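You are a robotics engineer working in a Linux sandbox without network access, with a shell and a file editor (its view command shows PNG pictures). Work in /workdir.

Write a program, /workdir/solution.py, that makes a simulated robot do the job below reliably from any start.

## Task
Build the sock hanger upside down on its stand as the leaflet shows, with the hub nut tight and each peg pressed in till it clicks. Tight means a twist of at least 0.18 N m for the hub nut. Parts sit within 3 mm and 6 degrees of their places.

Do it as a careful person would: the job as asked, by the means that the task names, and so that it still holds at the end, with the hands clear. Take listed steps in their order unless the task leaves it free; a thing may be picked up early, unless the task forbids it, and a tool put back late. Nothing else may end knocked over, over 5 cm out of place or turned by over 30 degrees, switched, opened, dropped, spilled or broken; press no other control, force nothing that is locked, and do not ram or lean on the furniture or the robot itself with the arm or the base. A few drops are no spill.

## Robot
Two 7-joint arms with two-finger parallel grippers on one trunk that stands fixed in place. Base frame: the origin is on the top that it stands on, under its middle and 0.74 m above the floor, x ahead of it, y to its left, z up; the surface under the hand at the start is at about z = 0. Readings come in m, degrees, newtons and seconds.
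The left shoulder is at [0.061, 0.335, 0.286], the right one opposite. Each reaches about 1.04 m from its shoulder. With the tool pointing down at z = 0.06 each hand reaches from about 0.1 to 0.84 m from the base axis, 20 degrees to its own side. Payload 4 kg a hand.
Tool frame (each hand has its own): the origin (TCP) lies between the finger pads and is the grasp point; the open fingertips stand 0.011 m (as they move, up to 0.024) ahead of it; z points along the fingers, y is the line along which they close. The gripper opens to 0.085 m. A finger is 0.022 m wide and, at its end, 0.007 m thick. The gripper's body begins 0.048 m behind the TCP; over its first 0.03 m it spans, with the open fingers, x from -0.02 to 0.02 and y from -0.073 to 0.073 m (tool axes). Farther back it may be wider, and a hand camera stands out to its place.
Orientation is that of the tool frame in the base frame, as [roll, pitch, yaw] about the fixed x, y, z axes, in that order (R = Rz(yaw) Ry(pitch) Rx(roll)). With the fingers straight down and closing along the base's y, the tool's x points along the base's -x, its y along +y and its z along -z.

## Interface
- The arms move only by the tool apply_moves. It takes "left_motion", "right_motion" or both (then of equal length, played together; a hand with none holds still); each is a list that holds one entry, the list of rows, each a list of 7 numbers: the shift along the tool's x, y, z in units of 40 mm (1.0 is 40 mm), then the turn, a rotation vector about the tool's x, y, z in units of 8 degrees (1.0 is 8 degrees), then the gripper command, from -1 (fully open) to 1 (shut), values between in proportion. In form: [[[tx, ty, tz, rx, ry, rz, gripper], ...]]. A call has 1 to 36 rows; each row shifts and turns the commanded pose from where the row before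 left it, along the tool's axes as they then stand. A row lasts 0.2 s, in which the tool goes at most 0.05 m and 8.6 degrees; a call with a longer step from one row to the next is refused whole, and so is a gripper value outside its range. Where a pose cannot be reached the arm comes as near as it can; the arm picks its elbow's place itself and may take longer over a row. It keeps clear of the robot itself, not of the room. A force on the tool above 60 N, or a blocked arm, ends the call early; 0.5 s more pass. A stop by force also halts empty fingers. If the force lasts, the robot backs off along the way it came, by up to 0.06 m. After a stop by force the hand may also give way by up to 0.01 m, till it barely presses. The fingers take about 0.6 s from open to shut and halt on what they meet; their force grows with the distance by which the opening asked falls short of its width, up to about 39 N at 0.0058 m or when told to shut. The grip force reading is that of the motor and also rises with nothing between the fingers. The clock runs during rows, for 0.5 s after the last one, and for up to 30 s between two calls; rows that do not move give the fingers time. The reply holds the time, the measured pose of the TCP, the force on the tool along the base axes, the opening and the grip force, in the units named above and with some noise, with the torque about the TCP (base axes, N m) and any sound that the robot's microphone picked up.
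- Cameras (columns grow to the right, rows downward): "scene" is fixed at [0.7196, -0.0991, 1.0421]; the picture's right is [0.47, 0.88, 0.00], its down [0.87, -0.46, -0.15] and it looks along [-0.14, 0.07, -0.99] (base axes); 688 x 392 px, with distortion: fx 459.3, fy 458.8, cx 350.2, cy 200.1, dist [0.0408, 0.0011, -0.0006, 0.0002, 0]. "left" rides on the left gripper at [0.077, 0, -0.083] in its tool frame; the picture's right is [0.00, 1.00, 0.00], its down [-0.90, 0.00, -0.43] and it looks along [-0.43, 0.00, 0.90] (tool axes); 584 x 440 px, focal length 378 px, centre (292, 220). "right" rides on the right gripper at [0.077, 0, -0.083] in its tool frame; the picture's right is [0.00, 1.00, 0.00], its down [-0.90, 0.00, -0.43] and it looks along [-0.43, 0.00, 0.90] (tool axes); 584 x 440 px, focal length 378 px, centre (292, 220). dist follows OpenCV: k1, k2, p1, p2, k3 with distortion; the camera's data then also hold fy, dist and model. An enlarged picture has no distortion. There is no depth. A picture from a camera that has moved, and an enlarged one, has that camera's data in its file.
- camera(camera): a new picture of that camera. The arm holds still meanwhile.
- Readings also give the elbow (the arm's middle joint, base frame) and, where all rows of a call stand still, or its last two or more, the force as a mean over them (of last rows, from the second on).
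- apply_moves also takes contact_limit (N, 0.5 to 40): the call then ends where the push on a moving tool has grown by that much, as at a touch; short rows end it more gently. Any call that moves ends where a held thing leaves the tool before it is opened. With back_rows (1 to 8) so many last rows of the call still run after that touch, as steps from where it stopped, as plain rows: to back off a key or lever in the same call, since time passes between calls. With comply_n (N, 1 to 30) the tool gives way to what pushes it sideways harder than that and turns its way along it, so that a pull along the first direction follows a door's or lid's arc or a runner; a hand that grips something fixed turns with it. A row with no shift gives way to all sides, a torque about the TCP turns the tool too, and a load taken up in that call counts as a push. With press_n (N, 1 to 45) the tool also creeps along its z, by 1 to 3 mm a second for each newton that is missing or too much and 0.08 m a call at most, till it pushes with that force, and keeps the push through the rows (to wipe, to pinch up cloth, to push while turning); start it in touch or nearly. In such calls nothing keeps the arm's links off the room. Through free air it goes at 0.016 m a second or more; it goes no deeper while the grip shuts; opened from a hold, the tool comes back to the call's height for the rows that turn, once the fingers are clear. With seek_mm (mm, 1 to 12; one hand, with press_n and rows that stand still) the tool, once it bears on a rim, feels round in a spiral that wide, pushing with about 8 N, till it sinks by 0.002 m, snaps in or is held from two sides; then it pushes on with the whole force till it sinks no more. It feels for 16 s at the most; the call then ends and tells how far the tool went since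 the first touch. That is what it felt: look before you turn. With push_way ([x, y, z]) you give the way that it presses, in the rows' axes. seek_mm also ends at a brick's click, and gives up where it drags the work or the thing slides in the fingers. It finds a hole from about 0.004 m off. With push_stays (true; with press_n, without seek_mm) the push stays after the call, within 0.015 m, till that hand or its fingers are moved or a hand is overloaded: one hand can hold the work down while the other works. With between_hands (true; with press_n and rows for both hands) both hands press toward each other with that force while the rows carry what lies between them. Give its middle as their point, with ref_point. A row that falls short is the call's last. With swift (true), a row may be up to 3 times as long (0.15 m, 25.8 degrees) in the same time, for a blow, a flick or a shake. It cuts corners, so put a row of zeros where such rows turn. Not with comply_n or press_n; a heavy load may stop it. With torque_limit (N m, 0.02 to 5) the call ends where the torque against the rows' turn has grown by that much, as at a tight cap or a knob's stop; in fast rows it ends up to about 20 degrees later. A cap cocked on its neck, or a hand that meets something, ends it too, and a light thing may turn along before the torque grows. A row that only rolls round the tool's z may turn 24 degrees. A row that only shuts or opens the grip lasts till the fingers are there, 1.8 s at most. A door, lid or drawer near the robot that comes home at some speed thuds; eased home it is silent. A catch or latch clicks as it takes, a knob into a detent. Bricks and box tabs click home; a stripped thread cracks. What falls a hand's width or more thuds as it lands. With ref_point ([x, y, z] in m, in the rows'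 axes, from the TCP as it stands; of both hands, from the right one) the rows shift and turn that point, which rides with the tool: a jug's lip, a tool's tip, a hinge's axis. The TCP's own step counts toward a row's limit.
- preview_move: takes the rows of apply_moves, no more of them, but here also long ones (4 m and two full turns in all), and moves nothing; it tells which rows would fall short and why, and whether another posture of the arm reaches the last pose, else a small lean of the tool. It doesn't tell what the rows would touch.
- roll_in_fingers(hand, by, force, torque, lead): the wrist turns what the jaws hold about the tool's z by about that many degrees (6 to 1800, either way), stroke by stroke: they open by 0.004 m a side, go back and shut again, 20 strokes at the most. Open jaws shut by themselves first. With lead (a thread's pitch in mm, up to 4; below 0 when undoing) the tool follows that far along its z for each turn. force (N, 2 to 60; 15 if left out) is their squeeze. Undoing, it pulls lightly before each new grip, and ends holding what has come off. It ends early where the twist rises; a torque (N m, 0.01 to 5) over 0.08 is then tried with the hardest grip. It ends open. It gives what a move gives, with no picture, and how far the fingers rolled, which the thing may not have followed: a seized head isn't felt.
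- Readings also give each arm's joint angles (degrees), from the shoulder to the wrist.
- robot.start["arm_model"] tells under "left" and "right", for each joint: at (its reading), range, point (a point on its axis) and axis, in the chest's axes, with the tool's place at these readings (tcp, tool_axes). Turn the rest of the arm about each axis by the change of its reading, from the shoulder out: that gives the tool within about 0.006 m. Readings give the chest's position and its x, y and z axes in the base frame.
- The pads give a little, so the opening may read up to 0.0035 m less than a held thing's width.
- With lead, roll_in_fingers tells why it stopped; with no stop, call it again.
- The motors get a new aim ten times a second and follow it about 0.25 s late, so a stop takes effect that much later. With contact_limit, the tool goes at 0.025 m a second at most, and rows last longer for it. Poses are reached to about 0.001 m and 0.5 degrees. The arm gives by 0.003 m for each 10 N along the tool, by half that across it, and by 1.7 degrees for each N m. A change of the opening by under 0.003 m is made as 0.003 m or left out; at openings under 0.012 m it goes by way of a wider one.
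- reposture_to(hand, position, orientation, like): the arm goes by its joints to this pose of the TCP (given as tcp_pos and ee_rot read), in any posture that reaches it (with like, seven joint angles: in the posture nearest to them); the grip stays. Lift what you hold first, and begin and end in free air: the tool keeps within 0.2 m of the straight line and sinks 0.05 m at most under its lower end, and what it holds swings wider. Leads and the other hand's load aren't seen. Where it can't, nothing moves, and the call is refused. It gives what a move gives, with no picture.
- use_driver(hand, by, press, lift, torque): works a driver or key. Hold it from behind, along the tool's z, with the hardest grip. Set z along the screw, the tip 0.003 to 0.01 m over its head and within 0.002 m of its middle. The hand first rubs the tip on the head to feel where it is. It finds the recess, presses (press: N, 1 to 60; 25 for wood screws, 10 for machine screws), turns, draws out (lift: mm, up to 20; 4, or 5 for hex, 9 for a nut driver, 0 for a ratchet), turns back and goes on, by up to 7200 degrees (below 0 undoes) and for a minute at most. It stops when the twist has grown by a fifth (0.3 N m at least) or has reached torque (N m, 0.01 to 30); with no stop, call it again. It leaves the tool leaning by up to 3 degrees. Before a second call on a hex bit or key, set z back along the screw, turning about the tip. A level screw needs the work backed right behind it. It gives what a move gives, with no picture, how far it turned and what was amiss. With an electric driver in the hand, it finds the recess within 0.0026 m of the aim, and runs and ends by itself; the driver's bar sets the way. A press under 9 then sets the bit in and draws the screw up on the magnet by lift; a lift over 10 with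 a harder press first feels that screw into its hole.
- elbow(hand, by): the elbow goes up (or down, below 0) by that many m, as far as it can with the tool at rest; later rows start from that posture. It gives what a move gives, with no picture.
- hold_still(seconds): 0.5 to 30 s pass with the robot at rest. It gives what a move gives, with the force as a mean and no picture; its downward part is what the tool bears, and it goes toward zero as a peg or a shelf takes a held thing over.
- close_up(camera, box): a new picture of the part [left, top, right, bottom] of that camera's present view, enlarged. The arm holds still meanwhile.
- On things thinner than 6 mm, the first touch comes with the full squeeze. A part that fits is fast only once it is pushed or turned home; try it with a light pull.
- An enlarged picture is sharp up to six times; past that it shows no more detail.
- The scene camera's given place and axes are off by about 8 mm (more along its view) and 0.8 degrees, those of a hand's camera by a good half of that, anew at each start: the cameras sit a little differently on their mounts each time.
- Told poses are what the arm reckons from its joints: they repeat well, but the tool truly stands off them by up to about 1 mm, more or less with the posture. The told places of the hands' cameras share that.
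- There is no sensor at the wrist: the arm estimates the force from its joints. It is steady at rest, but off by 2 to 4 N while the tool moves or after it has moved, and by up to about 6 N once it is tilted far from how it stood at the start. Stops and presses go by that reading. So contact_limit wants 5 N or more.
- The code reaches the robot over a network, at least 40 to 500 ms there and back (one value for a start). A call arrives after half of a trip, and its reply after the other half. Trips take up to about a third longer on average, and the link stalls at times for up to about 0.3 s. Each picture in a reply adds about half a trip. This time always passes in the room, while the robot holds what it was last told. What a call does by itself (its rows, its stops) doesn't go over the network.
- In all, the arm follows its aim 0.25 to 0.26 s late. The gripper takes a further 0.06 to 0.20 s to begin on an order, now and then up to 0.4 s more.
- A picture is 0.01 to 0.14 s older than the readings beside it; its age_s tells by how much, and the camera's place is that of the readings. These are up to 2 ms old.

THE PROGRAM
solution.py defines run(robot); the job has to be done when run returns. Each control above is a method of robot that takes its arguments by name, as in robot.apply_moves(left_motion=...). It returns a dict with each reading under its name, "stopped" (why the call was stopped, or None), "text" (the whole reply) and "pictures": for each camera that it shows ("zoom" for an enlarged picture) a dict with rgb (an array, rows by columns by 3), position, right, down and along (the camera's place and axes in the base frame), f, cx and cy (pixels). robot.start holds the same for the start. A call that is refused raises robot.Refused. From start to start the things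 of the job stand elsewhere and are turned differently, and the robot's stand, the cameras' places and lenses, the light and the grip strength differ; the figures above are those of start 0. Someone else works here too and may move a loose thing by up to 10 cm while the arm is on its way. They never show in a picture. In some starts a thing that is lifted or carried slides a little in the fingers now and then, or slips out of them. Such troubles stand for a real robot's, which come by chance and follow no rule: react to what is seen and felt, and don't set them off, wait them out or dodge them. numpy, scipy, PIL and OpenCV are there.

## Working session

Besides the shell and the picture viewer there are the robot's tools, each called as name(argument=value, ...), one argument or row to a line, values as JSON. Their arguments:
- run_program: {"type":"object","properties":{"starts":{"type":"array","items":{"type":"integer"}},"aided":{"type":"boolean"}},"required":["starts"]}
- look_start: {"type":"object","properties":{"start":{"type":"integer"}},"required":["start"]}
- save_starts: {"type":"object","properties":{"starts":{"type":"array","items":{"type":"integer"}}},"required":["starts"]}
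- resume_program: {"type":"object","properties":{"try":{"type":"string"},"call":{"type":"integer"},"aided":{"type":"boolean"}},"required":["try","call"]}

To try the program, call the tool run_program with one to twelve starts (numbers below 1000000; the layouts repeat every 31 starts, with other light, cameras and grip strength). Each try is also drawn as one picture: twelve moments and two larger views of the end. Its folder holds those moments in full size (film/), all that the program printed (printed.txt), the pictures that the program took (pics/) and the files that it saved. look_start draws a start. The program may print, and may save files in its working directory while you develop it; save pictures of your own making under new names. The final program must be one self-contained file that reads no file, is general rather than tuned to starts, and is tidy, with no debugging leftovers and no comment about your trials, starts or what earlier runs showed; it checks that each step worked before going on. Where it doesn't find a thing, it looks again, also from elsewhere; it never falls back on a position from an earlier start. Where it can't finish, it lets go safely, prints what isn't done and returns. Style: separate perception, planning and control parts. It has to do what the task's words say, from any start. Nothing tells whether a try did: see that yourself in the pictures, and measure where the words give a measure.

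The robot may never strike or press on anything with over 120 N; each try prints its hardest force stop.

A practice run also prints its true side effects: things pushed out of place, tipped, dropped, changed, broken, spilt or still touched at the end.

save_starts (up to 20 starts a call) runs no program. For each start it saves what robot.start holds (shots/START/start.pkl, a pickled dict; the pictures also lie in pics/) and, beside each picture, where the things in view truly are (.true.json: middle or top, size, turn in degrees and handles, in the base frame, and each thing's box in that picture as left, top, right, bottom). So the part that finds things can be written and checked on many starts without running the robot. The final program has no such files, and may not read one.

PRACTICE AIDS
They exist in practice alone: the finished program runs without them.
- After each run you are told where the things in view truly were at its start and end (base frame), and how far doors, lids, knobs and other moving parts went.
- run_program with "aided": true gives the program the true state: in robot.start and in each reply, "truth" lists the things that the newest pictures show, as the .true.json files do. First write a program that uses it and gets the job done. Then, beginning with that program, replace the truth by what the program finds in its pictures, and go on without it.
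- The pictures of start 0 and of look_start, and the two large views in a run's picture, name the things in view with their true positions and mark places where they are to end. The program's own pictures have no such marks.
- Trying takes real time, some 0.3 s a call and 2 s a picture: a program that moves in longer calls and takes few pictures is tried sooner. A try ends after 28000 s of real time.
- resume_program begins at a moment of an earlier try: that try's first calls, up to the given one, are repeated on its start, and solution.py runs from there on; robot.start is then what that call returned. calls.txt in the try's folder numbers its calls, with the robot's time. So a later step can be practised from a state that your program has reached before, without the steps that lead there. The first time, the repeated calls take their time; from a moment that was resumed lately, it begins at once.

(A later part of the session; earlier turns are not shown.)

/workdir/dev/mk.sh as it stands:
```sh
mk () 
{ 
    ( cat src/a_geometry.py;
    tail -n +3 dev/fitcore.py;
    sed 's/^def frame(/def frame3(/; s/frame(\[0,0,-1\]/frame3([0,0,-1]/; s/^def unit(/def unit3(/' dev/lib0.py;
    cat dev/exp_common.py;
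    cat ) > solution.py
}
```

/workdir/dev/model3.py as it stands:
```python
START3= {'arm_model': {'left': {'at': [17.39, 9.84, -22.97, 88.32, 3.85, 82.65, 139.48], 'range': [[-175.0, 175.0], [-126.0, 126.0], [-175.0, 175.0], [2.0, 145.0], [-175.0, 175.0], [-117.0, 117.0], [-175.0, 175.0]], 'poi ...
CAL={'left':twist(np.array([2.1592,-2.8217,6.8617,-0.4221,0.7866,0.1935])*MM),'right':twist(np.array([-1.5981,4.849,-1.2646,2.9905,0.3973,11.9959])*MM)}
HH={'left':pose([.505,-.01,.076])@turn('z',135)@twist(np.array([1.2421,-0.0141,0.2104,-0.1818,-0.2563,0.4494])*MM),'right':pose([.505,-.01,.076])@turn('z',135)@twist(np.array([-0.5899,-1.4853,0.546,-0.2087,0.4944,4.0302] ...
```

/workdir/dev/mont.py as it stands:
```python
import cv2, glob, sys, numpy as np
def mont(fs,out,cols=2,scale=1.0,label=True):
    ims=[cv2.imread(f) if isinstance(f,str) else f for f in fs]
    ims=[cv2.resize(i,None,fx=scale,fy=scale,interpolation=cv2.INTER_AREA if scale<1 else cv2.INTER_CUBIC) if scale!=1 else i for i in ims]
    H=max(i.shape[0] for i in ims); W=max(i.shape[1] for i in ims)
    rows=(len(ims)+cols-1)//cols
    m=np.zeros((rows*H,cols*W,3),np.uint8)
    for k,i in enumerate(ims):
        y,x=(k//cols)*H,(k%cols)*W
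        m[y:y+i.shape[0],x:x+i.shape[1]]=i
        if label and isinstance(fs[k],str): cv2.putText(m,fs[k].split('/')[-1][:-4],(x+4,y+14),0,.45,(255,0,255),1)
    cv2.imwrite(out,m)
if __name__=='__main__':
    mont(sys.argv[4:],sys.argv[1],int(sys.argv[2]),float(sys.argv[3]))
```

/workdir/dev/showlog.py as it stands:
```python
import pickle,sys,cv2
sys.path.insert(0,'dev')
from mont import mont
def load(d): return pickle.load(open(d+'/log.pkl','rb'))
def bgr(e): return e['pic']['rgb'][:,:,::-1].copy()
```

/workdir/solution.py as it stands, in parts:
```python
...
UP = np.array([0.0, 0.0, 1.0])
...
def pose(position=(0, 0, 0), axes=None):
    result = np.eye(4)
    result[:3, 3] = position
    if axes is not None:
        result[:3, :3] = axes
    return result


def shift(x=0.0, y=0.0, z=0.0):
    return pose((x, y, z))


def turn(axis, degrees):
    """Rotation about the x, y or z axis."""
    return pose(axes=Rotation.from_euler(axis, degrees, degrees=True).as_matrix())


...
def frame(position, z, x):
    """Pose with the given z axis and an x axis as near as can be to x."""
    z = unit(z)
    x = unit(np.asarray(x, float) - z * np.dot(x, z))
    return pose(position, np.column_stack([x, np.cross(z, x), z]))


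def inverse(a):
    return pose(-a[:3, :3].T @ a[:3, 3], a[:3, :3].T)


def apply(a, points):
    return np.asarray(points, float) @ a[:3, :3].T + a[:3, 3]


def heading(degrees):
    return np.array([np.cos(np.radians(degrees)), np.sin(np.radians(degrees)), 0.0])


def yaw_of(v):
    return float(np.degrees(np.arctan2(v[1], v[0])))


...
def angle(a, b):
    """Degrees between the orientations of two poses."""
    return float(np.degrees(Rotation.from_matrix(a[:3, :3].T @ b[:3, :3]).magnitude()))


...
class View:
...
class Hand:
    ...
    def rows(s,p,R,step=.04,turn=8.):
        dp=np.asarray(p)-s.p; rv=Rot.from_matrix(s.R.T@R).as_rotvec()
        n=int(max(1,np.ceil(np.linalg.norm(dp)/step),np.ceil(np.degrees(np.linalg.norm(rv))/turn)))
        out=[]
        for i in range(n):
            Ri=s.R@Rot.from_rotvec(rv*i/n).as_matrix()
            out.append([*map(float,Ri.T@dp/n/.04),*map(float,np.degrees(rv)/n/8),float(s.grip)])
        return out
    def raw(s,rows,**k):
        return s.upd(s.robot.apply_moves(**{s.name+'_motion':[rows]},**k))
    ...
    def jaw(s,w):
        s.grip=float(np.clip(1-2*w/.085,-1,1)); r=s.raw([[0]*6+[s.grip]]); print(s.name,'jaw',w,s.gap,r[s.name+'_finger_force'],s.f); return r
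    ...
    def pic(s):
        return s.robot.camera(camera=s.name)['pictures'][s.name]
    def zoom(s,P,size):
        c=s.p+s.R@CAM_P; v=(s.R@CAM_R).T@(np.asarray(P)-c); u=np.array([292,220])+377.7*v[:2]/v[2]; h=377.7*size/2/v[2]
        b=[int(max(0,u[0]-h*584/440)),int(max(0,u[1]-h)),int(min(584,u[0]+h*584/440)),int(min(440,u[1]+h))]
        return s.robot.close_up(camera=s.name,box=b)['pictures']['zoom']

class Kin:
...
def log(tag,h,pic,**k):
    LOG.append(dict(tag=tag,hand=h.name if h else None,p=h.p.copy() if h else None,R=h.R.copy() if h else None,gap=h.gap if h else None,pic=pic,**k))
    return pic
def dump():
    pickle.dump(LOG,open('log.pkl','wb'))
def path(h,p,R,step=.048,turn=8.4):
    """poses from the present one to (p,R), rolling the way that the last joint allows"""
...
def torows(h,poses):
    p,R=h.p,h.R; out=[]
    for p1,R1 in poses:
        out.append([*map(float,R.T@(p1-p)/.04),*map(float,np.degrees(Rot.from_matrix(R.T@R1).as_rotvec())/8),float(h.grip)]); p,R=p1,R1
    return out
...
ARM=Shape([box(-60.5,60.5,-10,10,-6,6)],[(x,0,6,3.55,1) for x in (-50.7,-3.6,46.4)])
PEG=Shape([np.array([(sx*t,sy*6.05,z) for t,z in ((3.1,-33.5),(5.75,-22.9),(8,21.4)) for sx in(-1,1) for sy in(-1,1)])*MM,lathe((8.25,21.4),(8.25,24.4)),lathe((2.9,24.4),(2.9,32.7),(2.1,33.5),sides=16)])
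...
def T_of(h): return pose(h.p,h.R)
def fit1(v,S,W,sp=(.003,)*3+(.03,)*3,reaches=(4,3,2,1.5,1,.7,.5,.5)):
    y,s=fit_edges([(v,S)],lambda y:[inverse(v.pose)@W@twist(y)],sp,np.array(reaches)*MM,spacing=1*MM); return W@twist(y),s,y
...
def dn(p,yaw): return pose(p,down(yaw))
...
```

```bash
cd /workdir; cat > dev/lib1.py <<'EOF'
class H2(Hand):
    def __init__(s,robot,name):
        Hand.__init__(s,robot,name); s.aim=T_of(s); s.grip=float(np.clip(1-2*s.gap/.085,-1,1))
    def mv(s,T,step=.048,turn=8.4,still=0,quiet=False,**k):
        pm,Rm=s.p,s.R; s.p,s.R=s.aim[:3,3],s.aim[:3,:3]
        poses,q7=path(s,T[:3,3],T[:3,:3],step,turn); rows=torows(s,poses)+[[0]*6+[float(s.grip)]]*still
        s.aim=T.copy()
        while rows:
            r=s.raw(rows[:36],**k); rows=rows[36:]
            if r['stopped']: print('STOP',r['stopped']); s.aim=T_of(s); break
        if not quiet: print(s.name,'t',r['t'],'to',T[:3,3],'err',((s.p-T[:3,3])*1000).round(1),'%.2f'%angle(T_of(s),T),'f',s.f,'tq',r[s.name+'_wrist_torque'],'gap',s.gap)
        return r
def txt(r):
    print('   |',' ; '.join(l for l in r['text'].split('\n') if not l.startswith(('left_','right_','chest','left j','right j'))),'| stopped',r['stopped'],[k for k in r if not k.startswith(('chest','left','right')) and k not in('t','text','stopped','pictures','truth')])
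def tru(robot,names=('hub','arm','nut')):
    r=robot.camera(camera='scene')
    for t in r['truth']:
        if any(n in t['name'] for n in names): print('     ',t['name'],t['centre'],t['yaw'],t['tilt'])
EOF
source dev/mk.sh
( cat dev/lib1.py; cat dev/model3.py; cat <<'EOF'
def run(robot):
    A=H2(robot,'left'); B=H2(robot,'right'); H=HH['right']
    for h in (A,B): h.kin=Kin(START3,h.name)
    try:
        B.mv(pose(B.p+[0,0,.03],B.R))
        B.grip=1-2*.03/.085
        B.mv(dn([.5,-.25,.21],yaw_of(B.R[:,0])))
        tru(robot)
        B.mv(dn([.5,-.25,.045],yaw_of(B.R[:,0])),still=2)
        for z in (.040,.038,.036,.034,.032): B.mv(dn([.5,-.25,z],yaw_of(B.R[:,0])),still=2)
        B.mv(dn([.5,-.25,.2],yaw_of(B.R[:,0])))
        # clamp test
        k=1
        arm=H@turn('z',90*k)@shift(.095,0,.006)
        G=dn(arm[:3,3]+[0,0,.021],yaw_of(arm[:3,0])+180)
        B.grip=1-2*.04/.085
        B.mv(shift(z=.07)@G); log('over',B,B.pic()); B.mv(G,still=2); B.jaw(0)
        for a in (2,4,6):
            B.mv(H@turn('z',a)@inverse(H)@G,still=3); tru(robot)
        B.jaw(.04); B.mv(shift(z=.1)@B.aim); tru(robot); log('over',B,B.pic())
        # peg
        B.grip=1-2*.03/.085
        B.mv(frame([.5,-.2,.28],[0,1,-1],[0,-1,-1]))
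        c=np.array([.607,.293,.019]); yaw=145; u=-heading(yaw)
        A.grip=1-2*.026/.085
        A.mv(dn(c+u*.007+[0,0,.14],yaw+180),still=1)
        v=View(log('pegtop',A,A.zoom(c,.09)),CAL['left']); P,s,y=fit1(v,PEG,frame(c,u+UP*.05,UP)); print('peg',s,y*1000)
        G=dn(apply(P,[0,0,.007])+[0,0,.0195],yaw_of(P[:3,2])); A.mv(shift(z=.02)@G); A.mv(G,contact_limit=6,still=2); A.jaw(0); E=inverse(T_of(A))@P
        A.mv(shift(z=.17)@G)
        A.mv(frame([.5,.05,.25],[0,-1,-1],[0,1,-1]),still=1)
        v=View(log('pegA',A,A.zoom(apply(T_of(A)@E,[0,0,.01]),.06)),CAL['left']); P,s,y=fit1(v,PEG,T_of(A)@E); print('pegA',s,y*1000)
        hold=shift(z=-.0335)
        B.mv(P@hold@shift(z=-.12)); log('far',B,B.pic()); log('far',A,A.pic())
        log('scene',None,robot.close_up(camera='scene',box=[250,60,450,200])['pictures']['zoom'])
        B.mv(P@hold@shift(z=-.035))
        B.mv(P@hold,still=1)
        B.jaw(0); print(B.r['left_ft_force'])
        A.jaw(.03); F=inverse(hold)
        A.mv(A.aim@shift(z=-.08))
        v=View(log('pegB1',B,B.zoom(apply(T_of(B)@F,[0,0,0]),.07)),CAL['right']); P,s,y=fit1(v,PEG,T_of(B)@F); print('pegB1',s,y*1000); F=inverse(T_of(B))@P
        A.mv(frame([.5,.35,.25],[0,-1,-.3],[0,0,1]))
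        k=2
        arm=H@turn('z',90*k)@shift(.0717,0,.006)
        seat=arm@shift(-.0036,0,.006+.0244)@turn('x',180)
        if (seat@inverse(F))[:3,0]@B.R[:,0]<0: seat=seat@turn('z',180)
        rel=inverse(arm)@seat
        B.mv(shift(z=.035)@seat@inverse(F),still=1); log('side',A,A.pic())
        v=View(log('pegover',B,B.zoom(seat[:3,3]+[0,0,.005],.11)),CAL['right']); P,s,y=fit1(v,PEG,T_of(B)@F); print('pegover',s,y*1000); F=inverse(T_of(B))@P
        arm,s,y=fit1(v,ARM,arm,(.003,.003,.001,.003,.003,.08),(8,6,4,3,2,1.5,1,.7,.5,.5)); print('arm',s,y*1000); seat=arm@rel
        G=seat@inverse(F)
        B.mv(shift(z=.012)@G,still=1)
        log('pegnear',A,A.zoom(seat[:3,3]-[0,0,.015],.08))
        txt(B.mv(shift(z=-.002)@G,contact_limit=6,still=2)); print('height',(T_of(B)@F)[2,3]-seat[2,3])
        log('pegtouch',A,A.zoom(seat[:3,3]-[0,0,.015],.08))
        for n in (8,14,20,26,32):
            r=B.raw([[0]*6+[B.grip]]*6,press_n=n); txt(r); print('press',n,'height',(T_of(B)@F)[2,3]-seat[2,3],B.f,B.gap)
            if 'click' in r['text']: print(r['text']); break
        log('pegin',A,A.zoom(seat[:3,3]-[0,0,.015],.08))
        B.aim=T_of(B); B.mv(B.aim,still=2)
        for dz in (.002,.004): txt(B.mv(shift(z=.002)@B.aim,still=2)); print('pull height',(T_of(B)@F)[2,3]-seat[2,3])
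        B.jaw(.03); B.mv(shift(z=.07)@B.aim)
        log('pegdone',B,B.zoom(seat[:3,3],.1)); tru(robot,('hub','arm','peg'))
        # thread margin
        B.grip=1-2*.04/.085
        G=dn(H[:3,3]+[0,0,.012+.0285],yaw_of(B.R[:,0])+45)
        B.mv(shift(z=.1)@G); B.mv(G,still=3); B.jaw(0); B.mv(G,still=3)
        for tq in (.3,.45,.6,.8):
            r=B.mv(B.aim@turn('z',30),turn=2,torque_limit=tq); txt(r); print('turned',angle(G,T_of(B)))
            B.mv(B.aim,still=3); tru(robot,('hub',))
            if 'crack' in r['text']: break
        B.jaw(.04); B.mv(shift(z=.1)@B.aim)
    finally: dump()
EOF
) | mk; python -m py_compile solution.py; cat dev/model3.py | cut -c1-80
```

```text
START3= {'arm_model': {'left': {'at': [17.39, 9.84, -22.97, 88.32, 3.85, 82.65, 
CAL={'left':twist(np.array([2.1592,-2.8217,6.8617,-0.4221,0.7866,0.1935])*MM),'r
HH={'left':pose([.505,-.01,.076])@turn('z',135)@twist(np.array([1.2421,-0.0141,0
```

resume_program(
  try="007_start3",
  call=79,
  aided=true,
)

```text
start 3: the program ran to its end; ended at 400 s after 82 calls; force stops 0; side effects: none; picture: runs/009_start3/film.png
truly, at the start (base frame, m): hanger arm middle [0.609, -0.171, 0.018], turned -92.0 degrees; hanger arm middle [0.665, -0.145, 0.018], turned 106.0 degrees; hanger arm middle [0.489, -0.186, 0.018], turned -142.0 degrees; hanger arm middle [0.376, -0.194, 0.018], turned 115.0 degrees; swivel peg middle [0.607, 0.293, 0.019], turned 145.0 degrees; swivel peg middle [0.556, 0.299, 0.019], turned -32.0 degrees; swivel peg middle [0.564, 0.139, 0.019], turned -178.0 degrees; swivel peg middle [0.352, 0.158, 0.019], turned 90.0 degrees; swivel peg middle [0.638, 0.234, 0.019], turned 102.0 degrees; swivel peg middle [0.483, 0.276, 0.019],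 turned -176.0 degrees; swivel peg middle [0.609, 0.084, 0.019], turned 125.0 degrees; swivel peg middle [0.373, 0.305, 0.019], turned -126.0 degrees; hub nut middle [0.622, -0.282, 0.023], turned 176.0 degrees; sock hanger leaflet middle [0.194, 0.063, 0.133], turned 93.0 degrees; hanger hub middle [0.505, -0.01, 0.055], turned 135.0 degrees; hanger work board middle [0.505, -0.01, 0.038], turned 90.0 degrees
truly, at the end (base frame, m): hanger arm middle [0.457, 0.042, 0.082], turned 134.0 degrees; hanger arm middle [0.453, -0.059, 0.082], turned -136.0 degrees; hanger arm middle [0.554, -0.062, 0.082], turned -46.0 degrees; hanger arm middle [0.558, 0.038, 0.082], turned 43.0 degrees; swivel peg middle [0.552, -0.06, 0.112], turned 125.0 degrees; swivel peg middle [0.557, 0.299, 0.019], turned -32.0 degrees; swivel peg middle [0.564, 0.139, 0.019], turned -178.0 degrees; swivel peg middle [0.352, 0.158, 0.019], turned 90.0 degrees; swivel peg middle [0.638, 0.234, 0.019], turned 102.0 degrees; swivel peg middle [0.483, 0.276, 0.019], turned -176.0 degrees; swivel peg middle [0.61, 0.085, 0.019], turned 125.0 degrees; swivel peg middle [0.373, 0.305, 0.019], turned -126.0 degrees; hub nut middle [0.505, -0.01, 0.098], turned 95.0 degrees; hanger hub middle [0.505, -0.01, 0.055], turned 130.0 degrees; hanger work board middle [0.505, -0.01, 0.038], turned 90.0 degrees; sock hanger leaflet middle [0.194, 0.063, 0.133], turned 93.0 degrees
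 by the amount asked; the commanded pose is now the measured one | stopped stopped in row 3 (right hand): the torque grew by the amount asked; the commanded pose is now the measured one ['stopped in row 3 (right hand)']
turned 3.4999999999999853
right t 382.4 to [ 0.5032 -0.0086  0.1153] err [0.2 0.2 0. ] 0.00 f [0.3 0.  0.6] tq [-0.11, 0.05, 0.11] gap 0.0272
      hub nut [0.505, -0.009, 0.099] 106.0 0
      hanger hub [0.505, -0.009, 0.055] 135.0 0
STOP stopped in row 6 (right hand): the torque grew by the amount asked; the commanded pose is now the measured one
right t 384.9 to [ 0.5032 -0.0086  0.1153] err [ 0.2 -0.3  0. ] 22.40 f [ 0.5  0.2 -0.2] tq [-0.02, 0.05, 0.01] gap 0.0272
   | t: 384.9 ; stopped in row 6 (right hand): the torque grew by the amount asked; the commanded pose is now the measured one | stopped stopped in row 6 (right hand): the torque grew by the amount asked; the commanded pose is now the measured one ['stopped in row 6 (right hand)']
turned 11.099999999999973
right t 386.5 to [ 0.5034 -0.0089  0.1153] err [0. 0. 0.] 0.00 f [ 0.4  0.4 -0.3] tq [0.01, 0.06, 0.02] gap 0.0272
      hub nut [0.505, -0.01, 0.098] 98.0 0
      hanger hub [0.505, -0.01, 0.055] 130.0 0
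STOP stopped in row 3 (right hand): the torque grew by the amount asked; the commanded pose is now the measured one
right t 388.5 to [ 0.5034 -0.0089  0.1153] err [0.  0.1 0.1] 27.30 f [ 0.6 -0.1 -0.9] tq [0.04, -0.01, 0.25] gap 0.0272
   | t: 388.5 ; stopped in row 3 (right hand): the torque grew by the amount asked; the commanded pose is now the measured one | stopped stopped in row 3 (right hand): the torque grew by the amount asked; the commanded pose is now the measured one ['stopped in row 3 (right hand)']
turned 13.800000000000008
right t 390.1 to [ 0.5034 -0.0088  0.1154] err [0. 0. 0.] 0.00 f [ 0.4  0.  -0.9] tq [0.05, -0.05, 0.24] gap 0.0272
      hub nut [0.505, -0.01, 0.098] 96.0 0
      hanger hub [0.505, -0.01, 0.055] 129.0 0
right t 394.9 to [ 0.5034 -0.0088  0.1154] err [0.2 1.7 0.3] 0.22 f [ 1.6  1.7 -1.2] tq [0.33, -0.05, 0.27] gap 0.0281
   | t: 394.9 | stopped None []
turned 43.600109090724004
right t 396.6 to [ 0.5034 -0.0088  0.1154] err [0.2 1.7 0.3] 0.22 f [ 1.6  1.8 -1.2] tq [0.35, -0.02, 0.26] gap 0.0281
      hub nut [0.505, -0.01, 0.099] 95.0 0
      hanger hub [0.505, -0.01, 0.055] 129.0 0
right jaw 0.04 0.04 0.2 [1.  0.7 0.4]
right t 399.9 to [ 0.5034 -0.0088  0.2154] err [ 0.4 -0.6  0.7] 0.45 f [ 0.3 -0.2 -0.7] tq [0.16, 0.06, 0.06] gap 0.04
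```

```bash
cd /workdir; cut -c1-330 runs/009_start3/printed.txt
```

```text
right t 274.7 to [ 0.5066 -0.0097  0.2128] err [-0.2  0.1  0.2] 0.14 f [ 1.3 -0.8 -0.9] tq [0.18, 0.16, 0.06] gap 0.0408
right t 276.9 to [ 0.5  -0.25  0.21] err [ 1.8 -1.3 -0.1] 0.30 f [-0.3  0.9  0. ] tq [-0.04, 0.11, 0.0] gap 0.03
      hanger arm [0.455, 0.041, 0.082] 136.0 0
      hanger arm [0.454, -0.06, 0.082] -134.0 0
      hanger arm [0.556, -0.061, 0.082] -44.0 0
      hanger arm [0.556, 0.04, 0.082] 46.0 0
      hub nut [0.505, -0.01, 0.098] 102.0 0
      hanger hub [0.505, -0.01, 0.055] 131.0 0
right t 279.4 to [ 0.5   -0.25   0.045] err [ 1.3 -0.5 -0.1] 0.17 f [-0.9 -0.2  0.1] tq [0.04, -0.08, 0.03] gap 0.03
right t 280.9 to [ 0.5  -0.25  0.04] err [ 1.4 -0.5 -0.3] 0.14 f [-0.8 -0.5  1.7] tq [0.2, 0.02, 0.1] gap 0.03
right t 282.3 to [ 0.5   -0.25   0.038] err [ 1.4 -0.5 -0.1] 0.14 f [0.4 0.1 1.1] tq [-0.03, 0.16, 0.19] gap 0.03
right t 283.8 to [ 0.5   -0.25   0.036] err [ 1.4 -0.4  0.1] 0.14 f [ 0.2 -0.5  1.2] tq [0.1, -0.01, 0.04] gap 0.03
right t 285.2 to [ 0.5   -0.25   0.034] err [ 1.4 -0.4  2.1] 0.10 f [-1.1 -0.7  5.2] tq [0.12, 0.02, 0.06] gap 0.03
right t 286.6 to [ 0.5   -0.25   0.032] err [ 1.4 -0.3  4. ] 0.22 f [-2.4 -0.9  9.3] tq [0.1, 0.04, 0.05] gap 0.03
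right t 288.5 to [ 0.5  -0.25  0.2 ] err [ 0.8 -0.5 -0.3] 0.25 f [ 0.6  0.6 -0.3] tq [-0.04, 0.1, -0.16] gap 0.03
right t 290.7 to [ 0.4396 -0.0768  0.1735] err [-0.4 -0.3 -1.2] 0.29 f [ 0.9 -1.2  0.5] tq [0.22, 0.14, 0.06] gap 0.04
right t 292.9 to [ 0.4396 -0.0768  0.1035] err [-0.4 -0.4 -0.5] 0.48 f [ 0.7 -0.4 -1.1] tq [0.11, 0.2, 0.19] gap 0.04
right jaw 0 0.02 30.6 [ 0.  -0.3 -0.4]
right t 296.0 to [ 0.442  -0.0791  0.1035] err [ 0.  -0.1 -0. ] 0.37 f [-1.4  0.7  0.6] tq [-0.06, 0.05, 0.36] gap 0.02
      hanger arm [0.454, 0.039, 0.082] 138.0 0
      hanger arm [0.457, -0.062, 0.082] -132.0 0
      hanger arm [0.558, -0.059, 0.082] -42.0 0
      hanger arm [0.555, 0.042, 0.082] 48.0 0
      hub nut [0.506, -0.01, 0.099] 104.0 0
      hanger hub [0.506, -0.01, 0.055] 134.0 0
right t 298.1 to [ 0.4444 -0.0813  0.1035] err [-0.2 -0.6 -0. ] 0.37 f [-0.9  1.3 -0.8] tq [-0.04, 0.03, 0.19] gap 0.02
      hanger arm [0.452, 0.037, 0.082] 140.0 0
      hanger arm [0.459, -0.064, 0.082] -130.0 0
      hanger arm [0.56, -0.058, 0.082] -40.0 0
      hanger arm [0.553, 0.044, 0.082] 50.0 0
      hub nut [0.506, -0.01, 0.098] 106.0 0
      hanger hub [0.506, -0.01, 0.055] 136.0 0
right t 300.2 to [ 0.447  -0.0834  0.1035] err [ 0.1 -0.4  0.1] 0.58 f [-2.6  0.5  0.3] tq [-0.05, -0.01, 0.08] gap 0.02
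      hanger arm [0.45, 0.035, 0.082] 142.0 0
      hanger arm [0.461, -0.065, 0.082] -128.0 0
      hanger arm [0.561, -0.055, 0.082] -38.0 0
      hanger arm [0.551, 0.046, 0.082] 52.0 0
      hub nut [0.506, -0.01, 0.099] 109.0 0
      hanger hub [0.506, -0.01, 0.055] 138.0 0
right jaw 0.04 0.04 0.0 [-0.2  0.2 -1. ]
right t 303.4 to [ 0.447  -0.0834  0.2035] err [ 0.2 -0.9  0.2] 0.29 f [-0.1  0.8 -1.3] tq [0.12, 0.11, -0.01] gap 0.04
      hanger arm [0.45, 0.035, 0.082] 142.0 0
      hanger arm [0.461, -0.065, 0.082] -128.0 0
      hanger arm [0.561, -0.055, 0.082] -38.0 0
      hanger arm [0.551, 0.046, 0.082] 52.0 0
      hub nut [0.506, -0.01, 0.098] 108.0 0
      hanger hub [0.506, -0.01, 0.055] 138.0 0
right t 308.8 to [ 0.5  -0.2   0.28] err [ 1.5 -0.5 -0.4] 0.18 f [ 0.8  1.8 -1.4] tq [0.17, 0.4, 0.12] gap 0.03
left t 312.6 to [0.6127 0.289  0.159 ] err [ 0.2  0.2 -0.1] 0.42 f [-0.4 -0.1 -1.1] tq [-0.04, 0.02, -0.02] gap 0.026
peg 0.8852188587188721 [ -0.2641   0.3653  -1.6111  -5.1121 -11.3244   0.5686]
left t 314.6 to [0.6112 0.2896 0.0584] err [-0.3  0.6 -0.6] 0.18 f [-1.5 -1.4 -1.4] tq [0.04, -0.19, -0.08] gap 0.026
left t 316.7 to [0.6112 0.2896 0.0384] err [0.2 0.  0.1] 0.23 f [-0.3 -0.6 -1.6] tq [-0.06, -0.05, 0.06] gap 0.026
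left jaw 0 0.012 29.4 [-0.4 -0.7 -1.8]
left t 319.9 to [0.6112 0.2896 0.2084] err [ 0.1 -0.1 -0.2] 0.23 f [-0.3 -0.7 -1.5] tq [-0.12, 0.04, 0.01] gap 0.012
left t 324.1 to [0.5  0.05 0.25] err [ 0.3  0.1 -0.1] 0.21 f [-1.3 -0.2 -1.1] tq [-0.49, -0.24, 0.27] gap 0.012
pegA 0.6544169187545776 [ 0.4042 -0.9713  0.9762 -4.9208 14.1769 -5.1383]
right t 330.3 to [ 0.4988 -0.0815  0.3439] err [ 0.3  0.3 -0.1] 0.67 f [ 1.2  1.1 -2. ] tq [0.47, 0.44, 0.08] gap 0.03
right t 333.1 to [ 0.4991 -0.0186  0.2867] err [-0.2 -0.2 -0.4] 0.53 f [ 1.  -0.1 -0.7] tq [0.31, 0.42, 0.17] gap 0.03
right t 334.3 to [0.4993 0.0073 0.2632] err [ 0.  -0.  -0.1] 0.55 f [ 0.9  0.3 -1.1] tq [0.26, 0.4, 0.18] gap 0.03
right jaw 0 0.012 29.9 [ 3.7  0.7 -1.1]
[-2.8, -0.8, -1.0]
left jaw 0.03 0.03 0.0 [-0.2 -2.5 -1.3]
left t 338.6 to [0.5    0.1066 0.3066] err [0.1 0.3 0.1] 0.18 f [ 0.1  0.8 -2.2] tq [-0.83, -0.07, 0.18] gap 0.03
pegB1 0.768386721611023 [ 0.6148 -0.9351  1.1455  3.9739  3.9313 -9.6058]
left t 344.3 to [0.5  0.35 0.25] err [-0.1 -0.1  0.5] 0.22 f [-2.4 -0.9  1.7] tq [-0.25, -0.33, 0.6] gap 0.03
right t 346.9 to [ 0.5557 -0.0571  0.1826] err [ 0.3  0.5 -0.5] 0.44 f [ 0.2 -1.2  0.7] tq [0.27, 0.18, 0.05] gap 0.012
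pegover 0.6970363855361938 [-0.5682  1.5299 -0.0574 -2.7214 13.7939 -9.2232]
arm 0.2785509526729584 [ -0.2802   3.8015  -0.0447  -0.0225   0.0001 -20.4425]
right t 349.2 to [ 0.5565 -0.0544  0.1595] err [ 0.2  0.6 -0.1] 0.47 f [-0.4 -0.5  1.3] tq [0.12, -0.07, 0.09] gap 0.012
STOP stopped in row 1 (right hand): the force on the tool changed by as much as was asked; the commanded pose now lies on the row's line, as far along as the tool got
right t 351.2 to [ 0.5565 -0.0544  0.1455] err [ 0.5  0.7 10.9] 0.52 f [-0.3  0.1  1.8] tq [0.11, 0.08, 0.03] gap 0.012
   | t: 351.2 ; stopped in row 1 (right hand): the force on the tool changed by as much as was asked; the commanded pose now lies on the row's line, as far along as the tool got | stopped stopped in row 1 (right hand): the force on the tool changed by as much as was asked; the commanded pose now lies on the row's line, as far al
height 0.008877275085652309
   | t: 353.8 | stopped None []
press 8 height 0.008875858484921131 [-1.6 -0.8  7.8] 0.012
   | t: 355.8 | stopped None []
press 14 height 0.008778797041427547 [-2.7 -0.5 13.8] 0.012
   | t: 357.8 | stopped None []
press 20 height 0.008678797041427558 [-3.8 -1.3 19.7] 0.012
   | t: 360.0 | stopped None []
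press 26 height 0.008878797041427577 [-5.3 -2.1 25.7] 0.012
   | t: 362.0 ; heard: snap | stopped None ['heard']
press 32 height -0.004508699019655449 [-3.4 -2.  27.5] 0.012
right t 364.0 to [ 0.5604 -0.0531  0.143 ] err [0.1 0.1 0. ] 0.10 f [-3.2 -1.9 27.5] tq [-0.2, 0.24, 0.07] gap 0.012
right t 365.5 to [ 0.5604 -0.0531  0.145 ] err [-0.1  0.  -1.9] 0.24 f [-3.3 -2.2 23.7] tq [-0.29, 0.25, 0.15] gap 0.012
   | t: 365.5 | stopped None []
pull height -0.004411375112098673
right t 366.9 to [ 0.5604 -0.0531  0.147 ] err [-0.1  0.1 -3.9] 0.24 f [-2.5 -1.8 20.8] tq [-0.24, 0.2, 0.15] gap 0.012
   | t: 366.9 | stopped None []
pull height -0.004411375112098673
right jaw 0.03 0.03 0.1 [0.3 1.  0. ]
right t 370.6 to [ 0.5604 -0.0531  0.217 ] err [ -2.4  -0.4 -18.5] 0.71 f [ 0.5 -0.3 -1. ] tq [0.09, 0.09, 0.0] gap 0.03
      hanger arm [0.449, 0.034, 0.082] 143.0 0
      hanger arm [0.461, -0.066, 0.082] -127.0 0
      hanger arm [0.562, -0.055, 0.082] -37.0 0
      hanger arm [0.55, 0.046, 0.082] 52.0 0
      swivel peg [0.559, -0.053, 0.112] 133.0 0
      swivel peg [0.557, 0.299, 0.019] -32.0 93
      swivel peg [0.564, 0.139, 0.019] -178.0 93
      swivel peg [0.352, 0.158, 0.019] 90.0 93
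      swivel peg [0.638, 0.234, 0.019] 102.0 93
      swivel peg [0.483, 0.276, 0.019] -176.0 93
      swivel peg [0.61, 0.085, 0.019] 125.0 93
      swivel peg [0.373, 0.305, 0.019] -126.0 93
      hub nut [0.505, -0.01, 0.098] 109.0 0
      hanger hub [0.505, -0.01, 0.055] 138.0 0
right t 373.7 to [ 0.5065 -0.0094  0.217 ] err [ -2.8  -1.  -18.4] 1.06 f [ 1.3 -0.2  0.3] tq [0.14, 0.19, 0.03] gap 0.04
right t 375.8 to [ 0.5065 -0.0094  0.117 ] err [-3.4  0.3 -3.1] 0.36 f [-6.5 -4.8 28.3] tq [-0.04, 0.11, 0.08] gap 0.0384
right jaw 0 0.0272 29.3 [-5.6 -5.1 29.4]
right t 379.1 to [ 0.5065 -0.0094  0.117 ] err [-2.9 -0.  -1.7] 0.10 f [-5.6 -5.1 29.5] tq [-0.12, -0.01, 0.1] gap 0.0272
STOP stopped in row 3 (right hand): the torque grew by the amount asked; the commanded pose is now the measured one
right t 380.7 to [ 0.5065 -0.0094  0.117 ] err [-3.3  0.8 -1.7] 26.50 f [ 0.1 -0.3  2. ] tq [-0.1, 0.06, 0.1] gap 0.0272
   | t: 380.7 ; stopped in row 3 (right hand): the torque grew by the amount asked; the commanded pose is now the measured one | stopped stopped in row 3 (right hand): the torque grew by the amount asked; the commanded pose is now the measured one ['stopped in row 3 (right hand)']
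turned 3.4999999999999853
right t 382.4 to [ 0.5032 -0.0086  0.1153] err [0.2 0.2 0. ] 0.00 f [0.3 0.  0.6] tq [-0.11, 0.05, 0.11] gap 0.0272
      hub nut [0.505, -0.009, 0.099] 106.0 0
      hanger hub [0.505, -0.009, 0.055] 135.0 0
STOP stopped in row 6 (right hand): the torque grew by the amount asked; the commanded pose is now the measured one
right t 384.9 to [ 0.5032 -0.0086  0.1153] err [ 0.2 -0.3  0. ] 22.40 f [ 0.5  0.2 -0.2] tq [-0.02, 0.05, 0.01] gap 0.0272
   | t: 384.9 ; stopped in row 6 (right hand): the torque grew by the amount asked; the commanded pose is now the measured one | stopped stopped in row 6 (right hand): the torque grew by the amount asked; the commanded pose is now the measured one ['stopped in row 6 (right hand)']
turned 11.099999999999973
right t 386.5 to [ 0.5034 -0.0089  0.1153] err [0. 0. 0.] 0.00 f [ 0.4  0.4 -0.3] tq [0.01, 0.06, 0.02] gap 0.0272
      hub nut [0.505, -0.01, 0.098] 98.0 0
      hanger hub [0.505, -0.01, 0.055] 130.0 0
STOP stopped in row 3 (right hand): the torque grew by the amount asked; the commanded pose is now the measured one
right t 388.5 to [ 0.5034 -0.0089  0.1153] err [0.  0.1 0.1] 27.30 f [ 0.6 -0.1 -0.9] tq [0.04, -0.01, 0.25] gap 0.0272
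   | t: 388.5 ; stopped in row 3 (right hand): the torque grew by the amount asked; the commanded pose is now the measured one | stopped stopped in row 3 (right hand): the torque grew by the amount asked; the commanded pose is now the measured one ['stopped in row 3 (right hand)']
turned 13.800000000000008
right t 390.1 to [ 0.5034 -0.0088  0.1154] err [0. 0. 0.] 0.00 f [ 0.4  0.  -0.9] tq [0.05, -0.05, 0.24] gap 0.0272
      hub nut [0.505, -0.01, 0.098] 96.0 0
      hanger hub [0.505, -0.01, 0.055] 129.0 0
right t 394.9 to [ 0.5034 -0.0088  0.1154] err [0.2 1.7 0.3] 0.22 f [ 1.6  1.7 -1.2] tq [0.33, -0.05, 0.27] gap 0.0281
   | t: 394.9 | stopped None []
turned 43.600109090724004
right t 396.6 to [ 0.5034 -0.0088  0.1154] err [0.2 1.7 0.3] 0.22 f [ 1.6  1.8 -1.2] tq [0.35, -0.02, 0.26] gap 0.0281
      hub nut [0.505, -0.01, 0.099] 95.0 0
      hanger hub [0.505, -0.01, 0.055] 129.0 0
right jaw 0.04 0.04 0.2 [1.  0.7 0.4]
right t 399.9 to [ 0.5034 -0.0088  0.2154] err [ 0.4 -0.6  0.7] 0.45 f [ 0.3 -0.2 -0.7] tq [0.16, 0.06, 0.06] gap 0.04
```

```bash
cd /workdir; python -c "
import sys; sys.path.insert(0,'dev')
from showlog import *
L=load('runs/009_start3')
for i,e in enumerate(L): print(i,e['tag'],e['hand'],e['pic']['rgb'].shape)
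mont([bgr(L[i]) for i in (0,1,4,5,6,8,10,11,12)],'pics/m9.png',cols=3,scale=1)
"
```

```text
0 over right (440, 584, 3)
1 over right (440, 584, 3)
2 pegtop left (440, 584, 3)
3 pegA left (440, 584, 3)
4 far right (440, 584, 3)
5 far left (440, 584, 3)
6 scene None (389, 688, 3)
7 pegB1 right (440, 584, 3)
8 side left (440, 584, 3)
9 pegover right (440, 584, 3)
10 pegnear left (440, 584, 3)
11 pegtouch left (440, 584, 3)
12 pegin left (440, 584, 3)
13 pegdone right (440, 584, 3)
```

View /workdir/pics/m9.png

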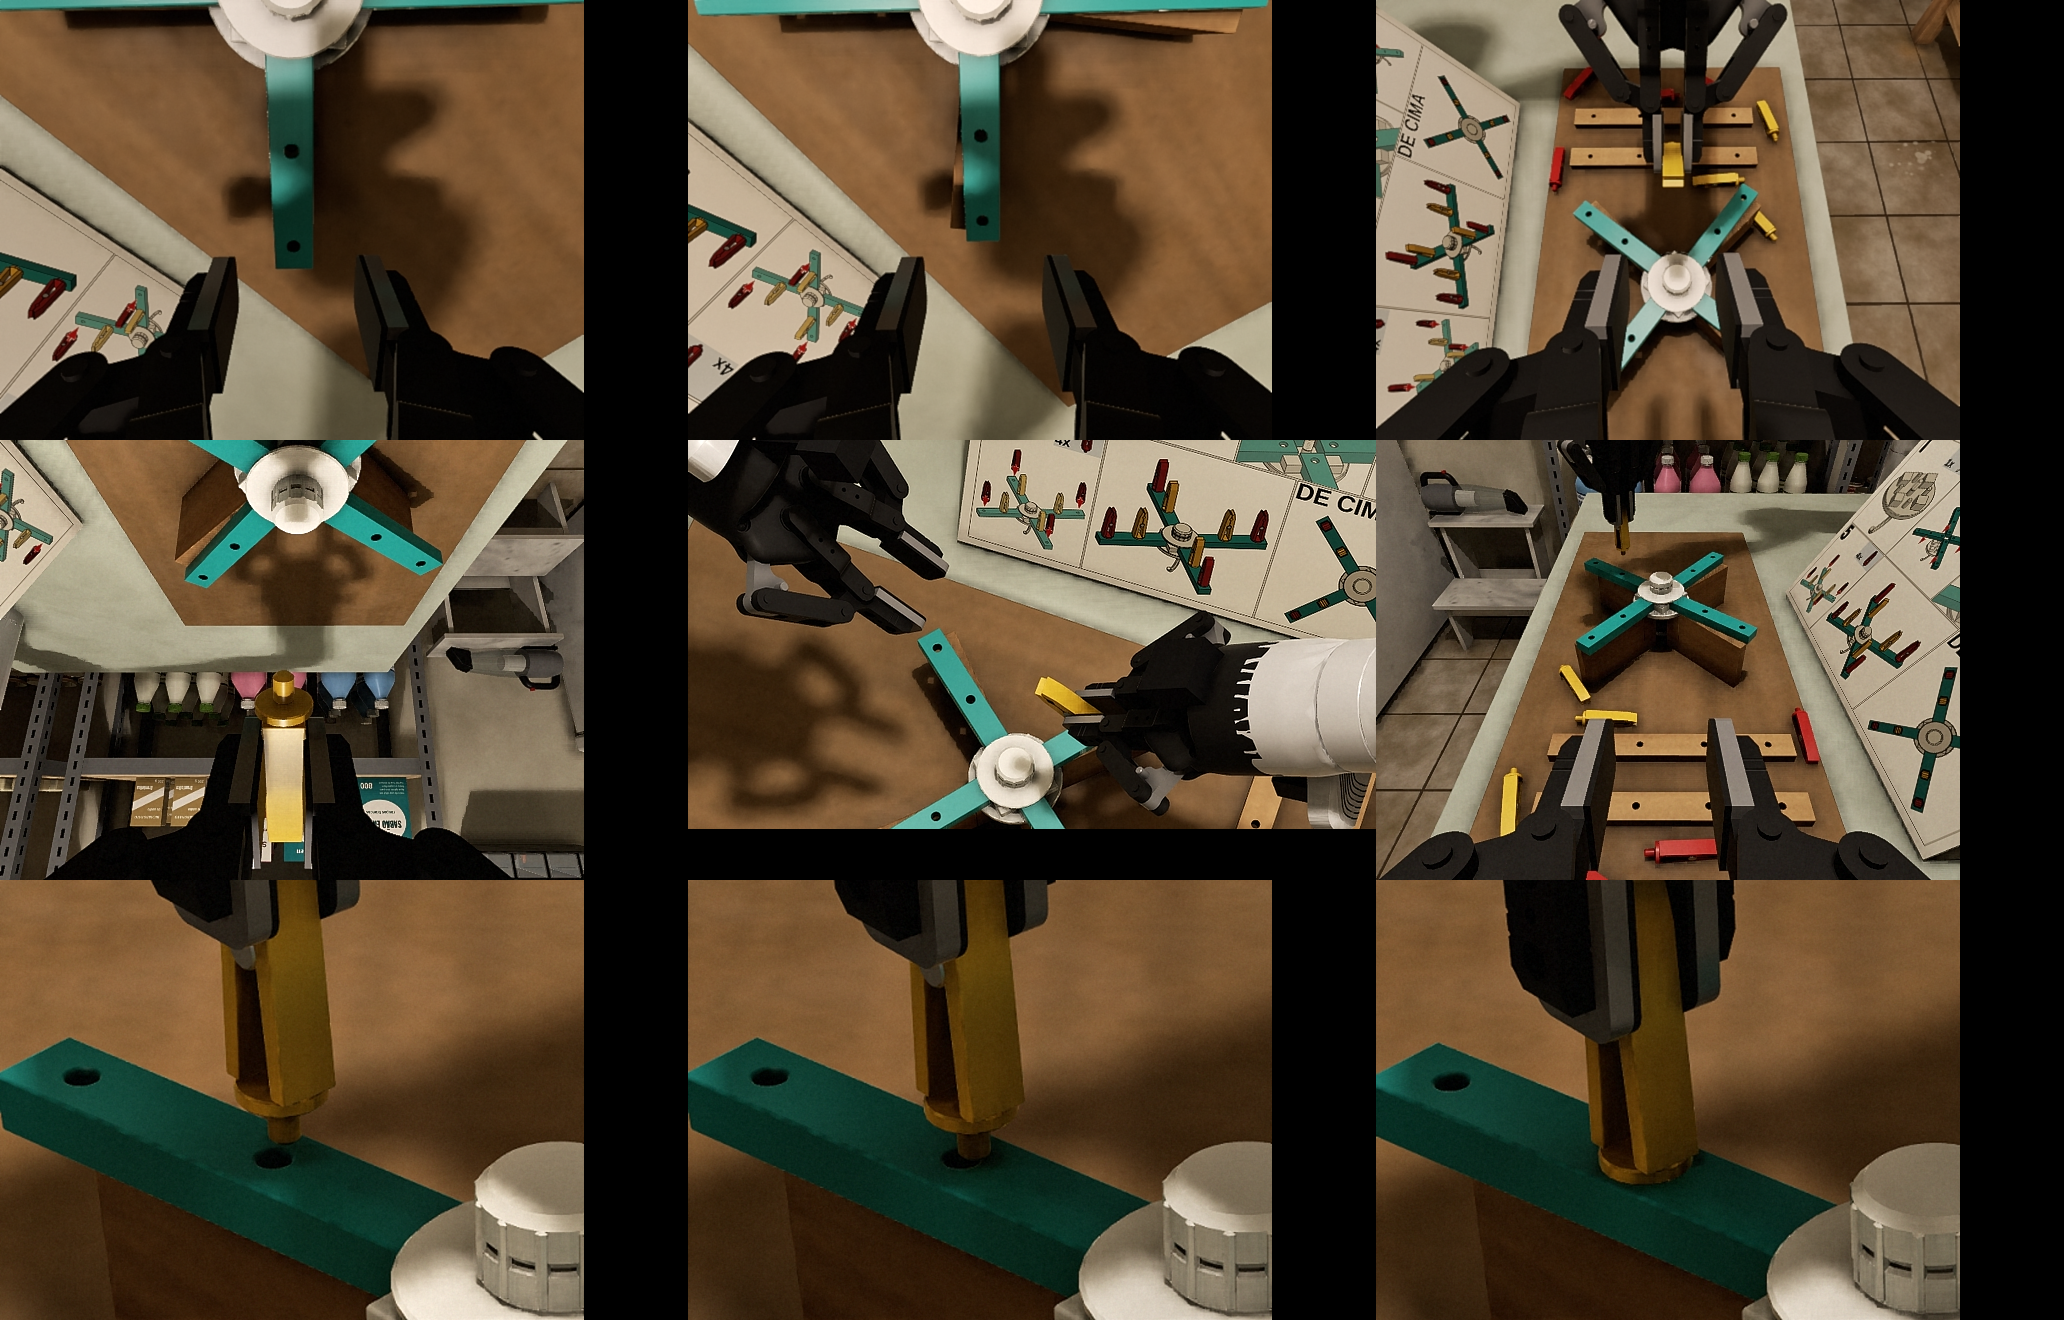

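```bash
cd /workdir; python -c "
import sys; sys.path.insert(0,'dev')
from mont import mont
mont(['shots/%d/pics/000_scene.png'%i for i in range(12)],'pics/scenes.png',cols=3,scale=1,label=False)
"; python - <<'EOF'
import json
for i in range(12):
    T=json.load(open('/workdir/shots/%d/pics/000_scene.true.json'%i))['things']
    c=json.load(open('/workdir/shots/%d/pics/000_scene.json'%i))
    print(i,[ (t['name'][-7:],t['centre'],t['size'],t['yaw']) for t in T if t['name'][-5:] in('aflet','board')],[round(v,2) for v in c['position']], set(t['name'] for t in T)-{'hanger arm','swivel peg','hub nut','hanger hub','sock hanger leaflet','hanger work board'})
EOF
```

```text
0 [('k board', [0.505, -0.11, 0.038], [0.7, 0.33, 0.076], 90.0), ('leaflet', [0.176, -0.018, 0.133], [0.42, 0.193, 0.265], 91.0)] [0.72, -0.1, 1.04] set()
1 [('leaflet', [0.206, -0.04, 0.133], [0.42, 0.193, 0.265], 88.0), ('k board', [0.505, -0.01, 0.038], [0.7, 0.33, 0.076], 90.0)] [0.82, 0.09, 1.09] set()
2 [('leaflet', [0.351, -0.282, 0.133], [0.42, 0.193, 0.265], 128.0), ('k board', [0.506, -0.003, 0.038], [0.7, 0.33, 0.076], 135.0)] [0.75, 0.07, 1.06] set()
3 [('leaflet', [0.194, 0.063, 0.133], [0.42, 0.193, 0.265], 93.0), ('k board', [0.505, -0.01, 0.038], [0.7, 0.33, 0.076], 90.0)] [0.81, 0.11, 1.06] set()
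4 [('leaflet', [0.177, -0.013, 0.133], [0.42, 0.193, 0.265], 93.0), ('k board', [0.505, -0.01, 0.038], [0.7, 0.33, 0.076], 90.0)] [0.72, 0.16, 1.08] set()
5 [('k board', [0.505, -0.01, 0.038], [0.7, 0.33, 0.076], 90.0), ('leaflet', [0.192, -0.031, 0.133], [0.42, 0.193, 0.265], 96.0)] [0.87, 0.01, 1.09] set()
6 [('leaflet', [0.199, -0.038, 0.133], [0.42, 0.193, 0.265], 88.0), ('k board', [0.505, -0.01, 0.038], [0.7, 0.33, 0.076], 90.0)] [0.87, -0.16, 1.4] set()
7 [('leaflet', [0.21, -0.01, 0.133], [0.42, 0.193, 0.265], 90.0), ('k board', [0.505, -0.01, 0.038], [0.7, 0.33, 0.076], 90.0)] [0.77, -0.08, 1.06] set()
8 [('leaflet', [0.19, 0.01, 0.133], [0.42, 0.193, 0.265], 93.0), ('k board', [0.505, -0.01, 0.038], [0.7, 0.33, 0.076], 90.0)] [0.76, 0.05, 1.07] set()
9 [('leaflet', [0.186, 0.04, 0.133], [0.42, 0.193, 0.265], 86.0), ('k board', [0.505, -0.01, 0.038], [0.7, 0.33, 0.076], 90.0)] [0.7, -0.02, 1.07] set()
10 [('leaflet', [0.206, -0.034, 0.133], [0.42, 0.193, 0.265], 95.0), ('k board', [0.505, -0.01, 0.038], [0.7, 0.33, 0.076], 90.0)] [0.79, 0.08, 1.03] set()
11 [('leaflet', [0.218, -0.006, 0.133], [0.42, 0.193, 0.265], 90.0), ('k board', [0.505, -0.01, 0.038], [0.7, 0.33, 0.076], 90.0)] [0.73, 0.13, 1.05] set()
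```

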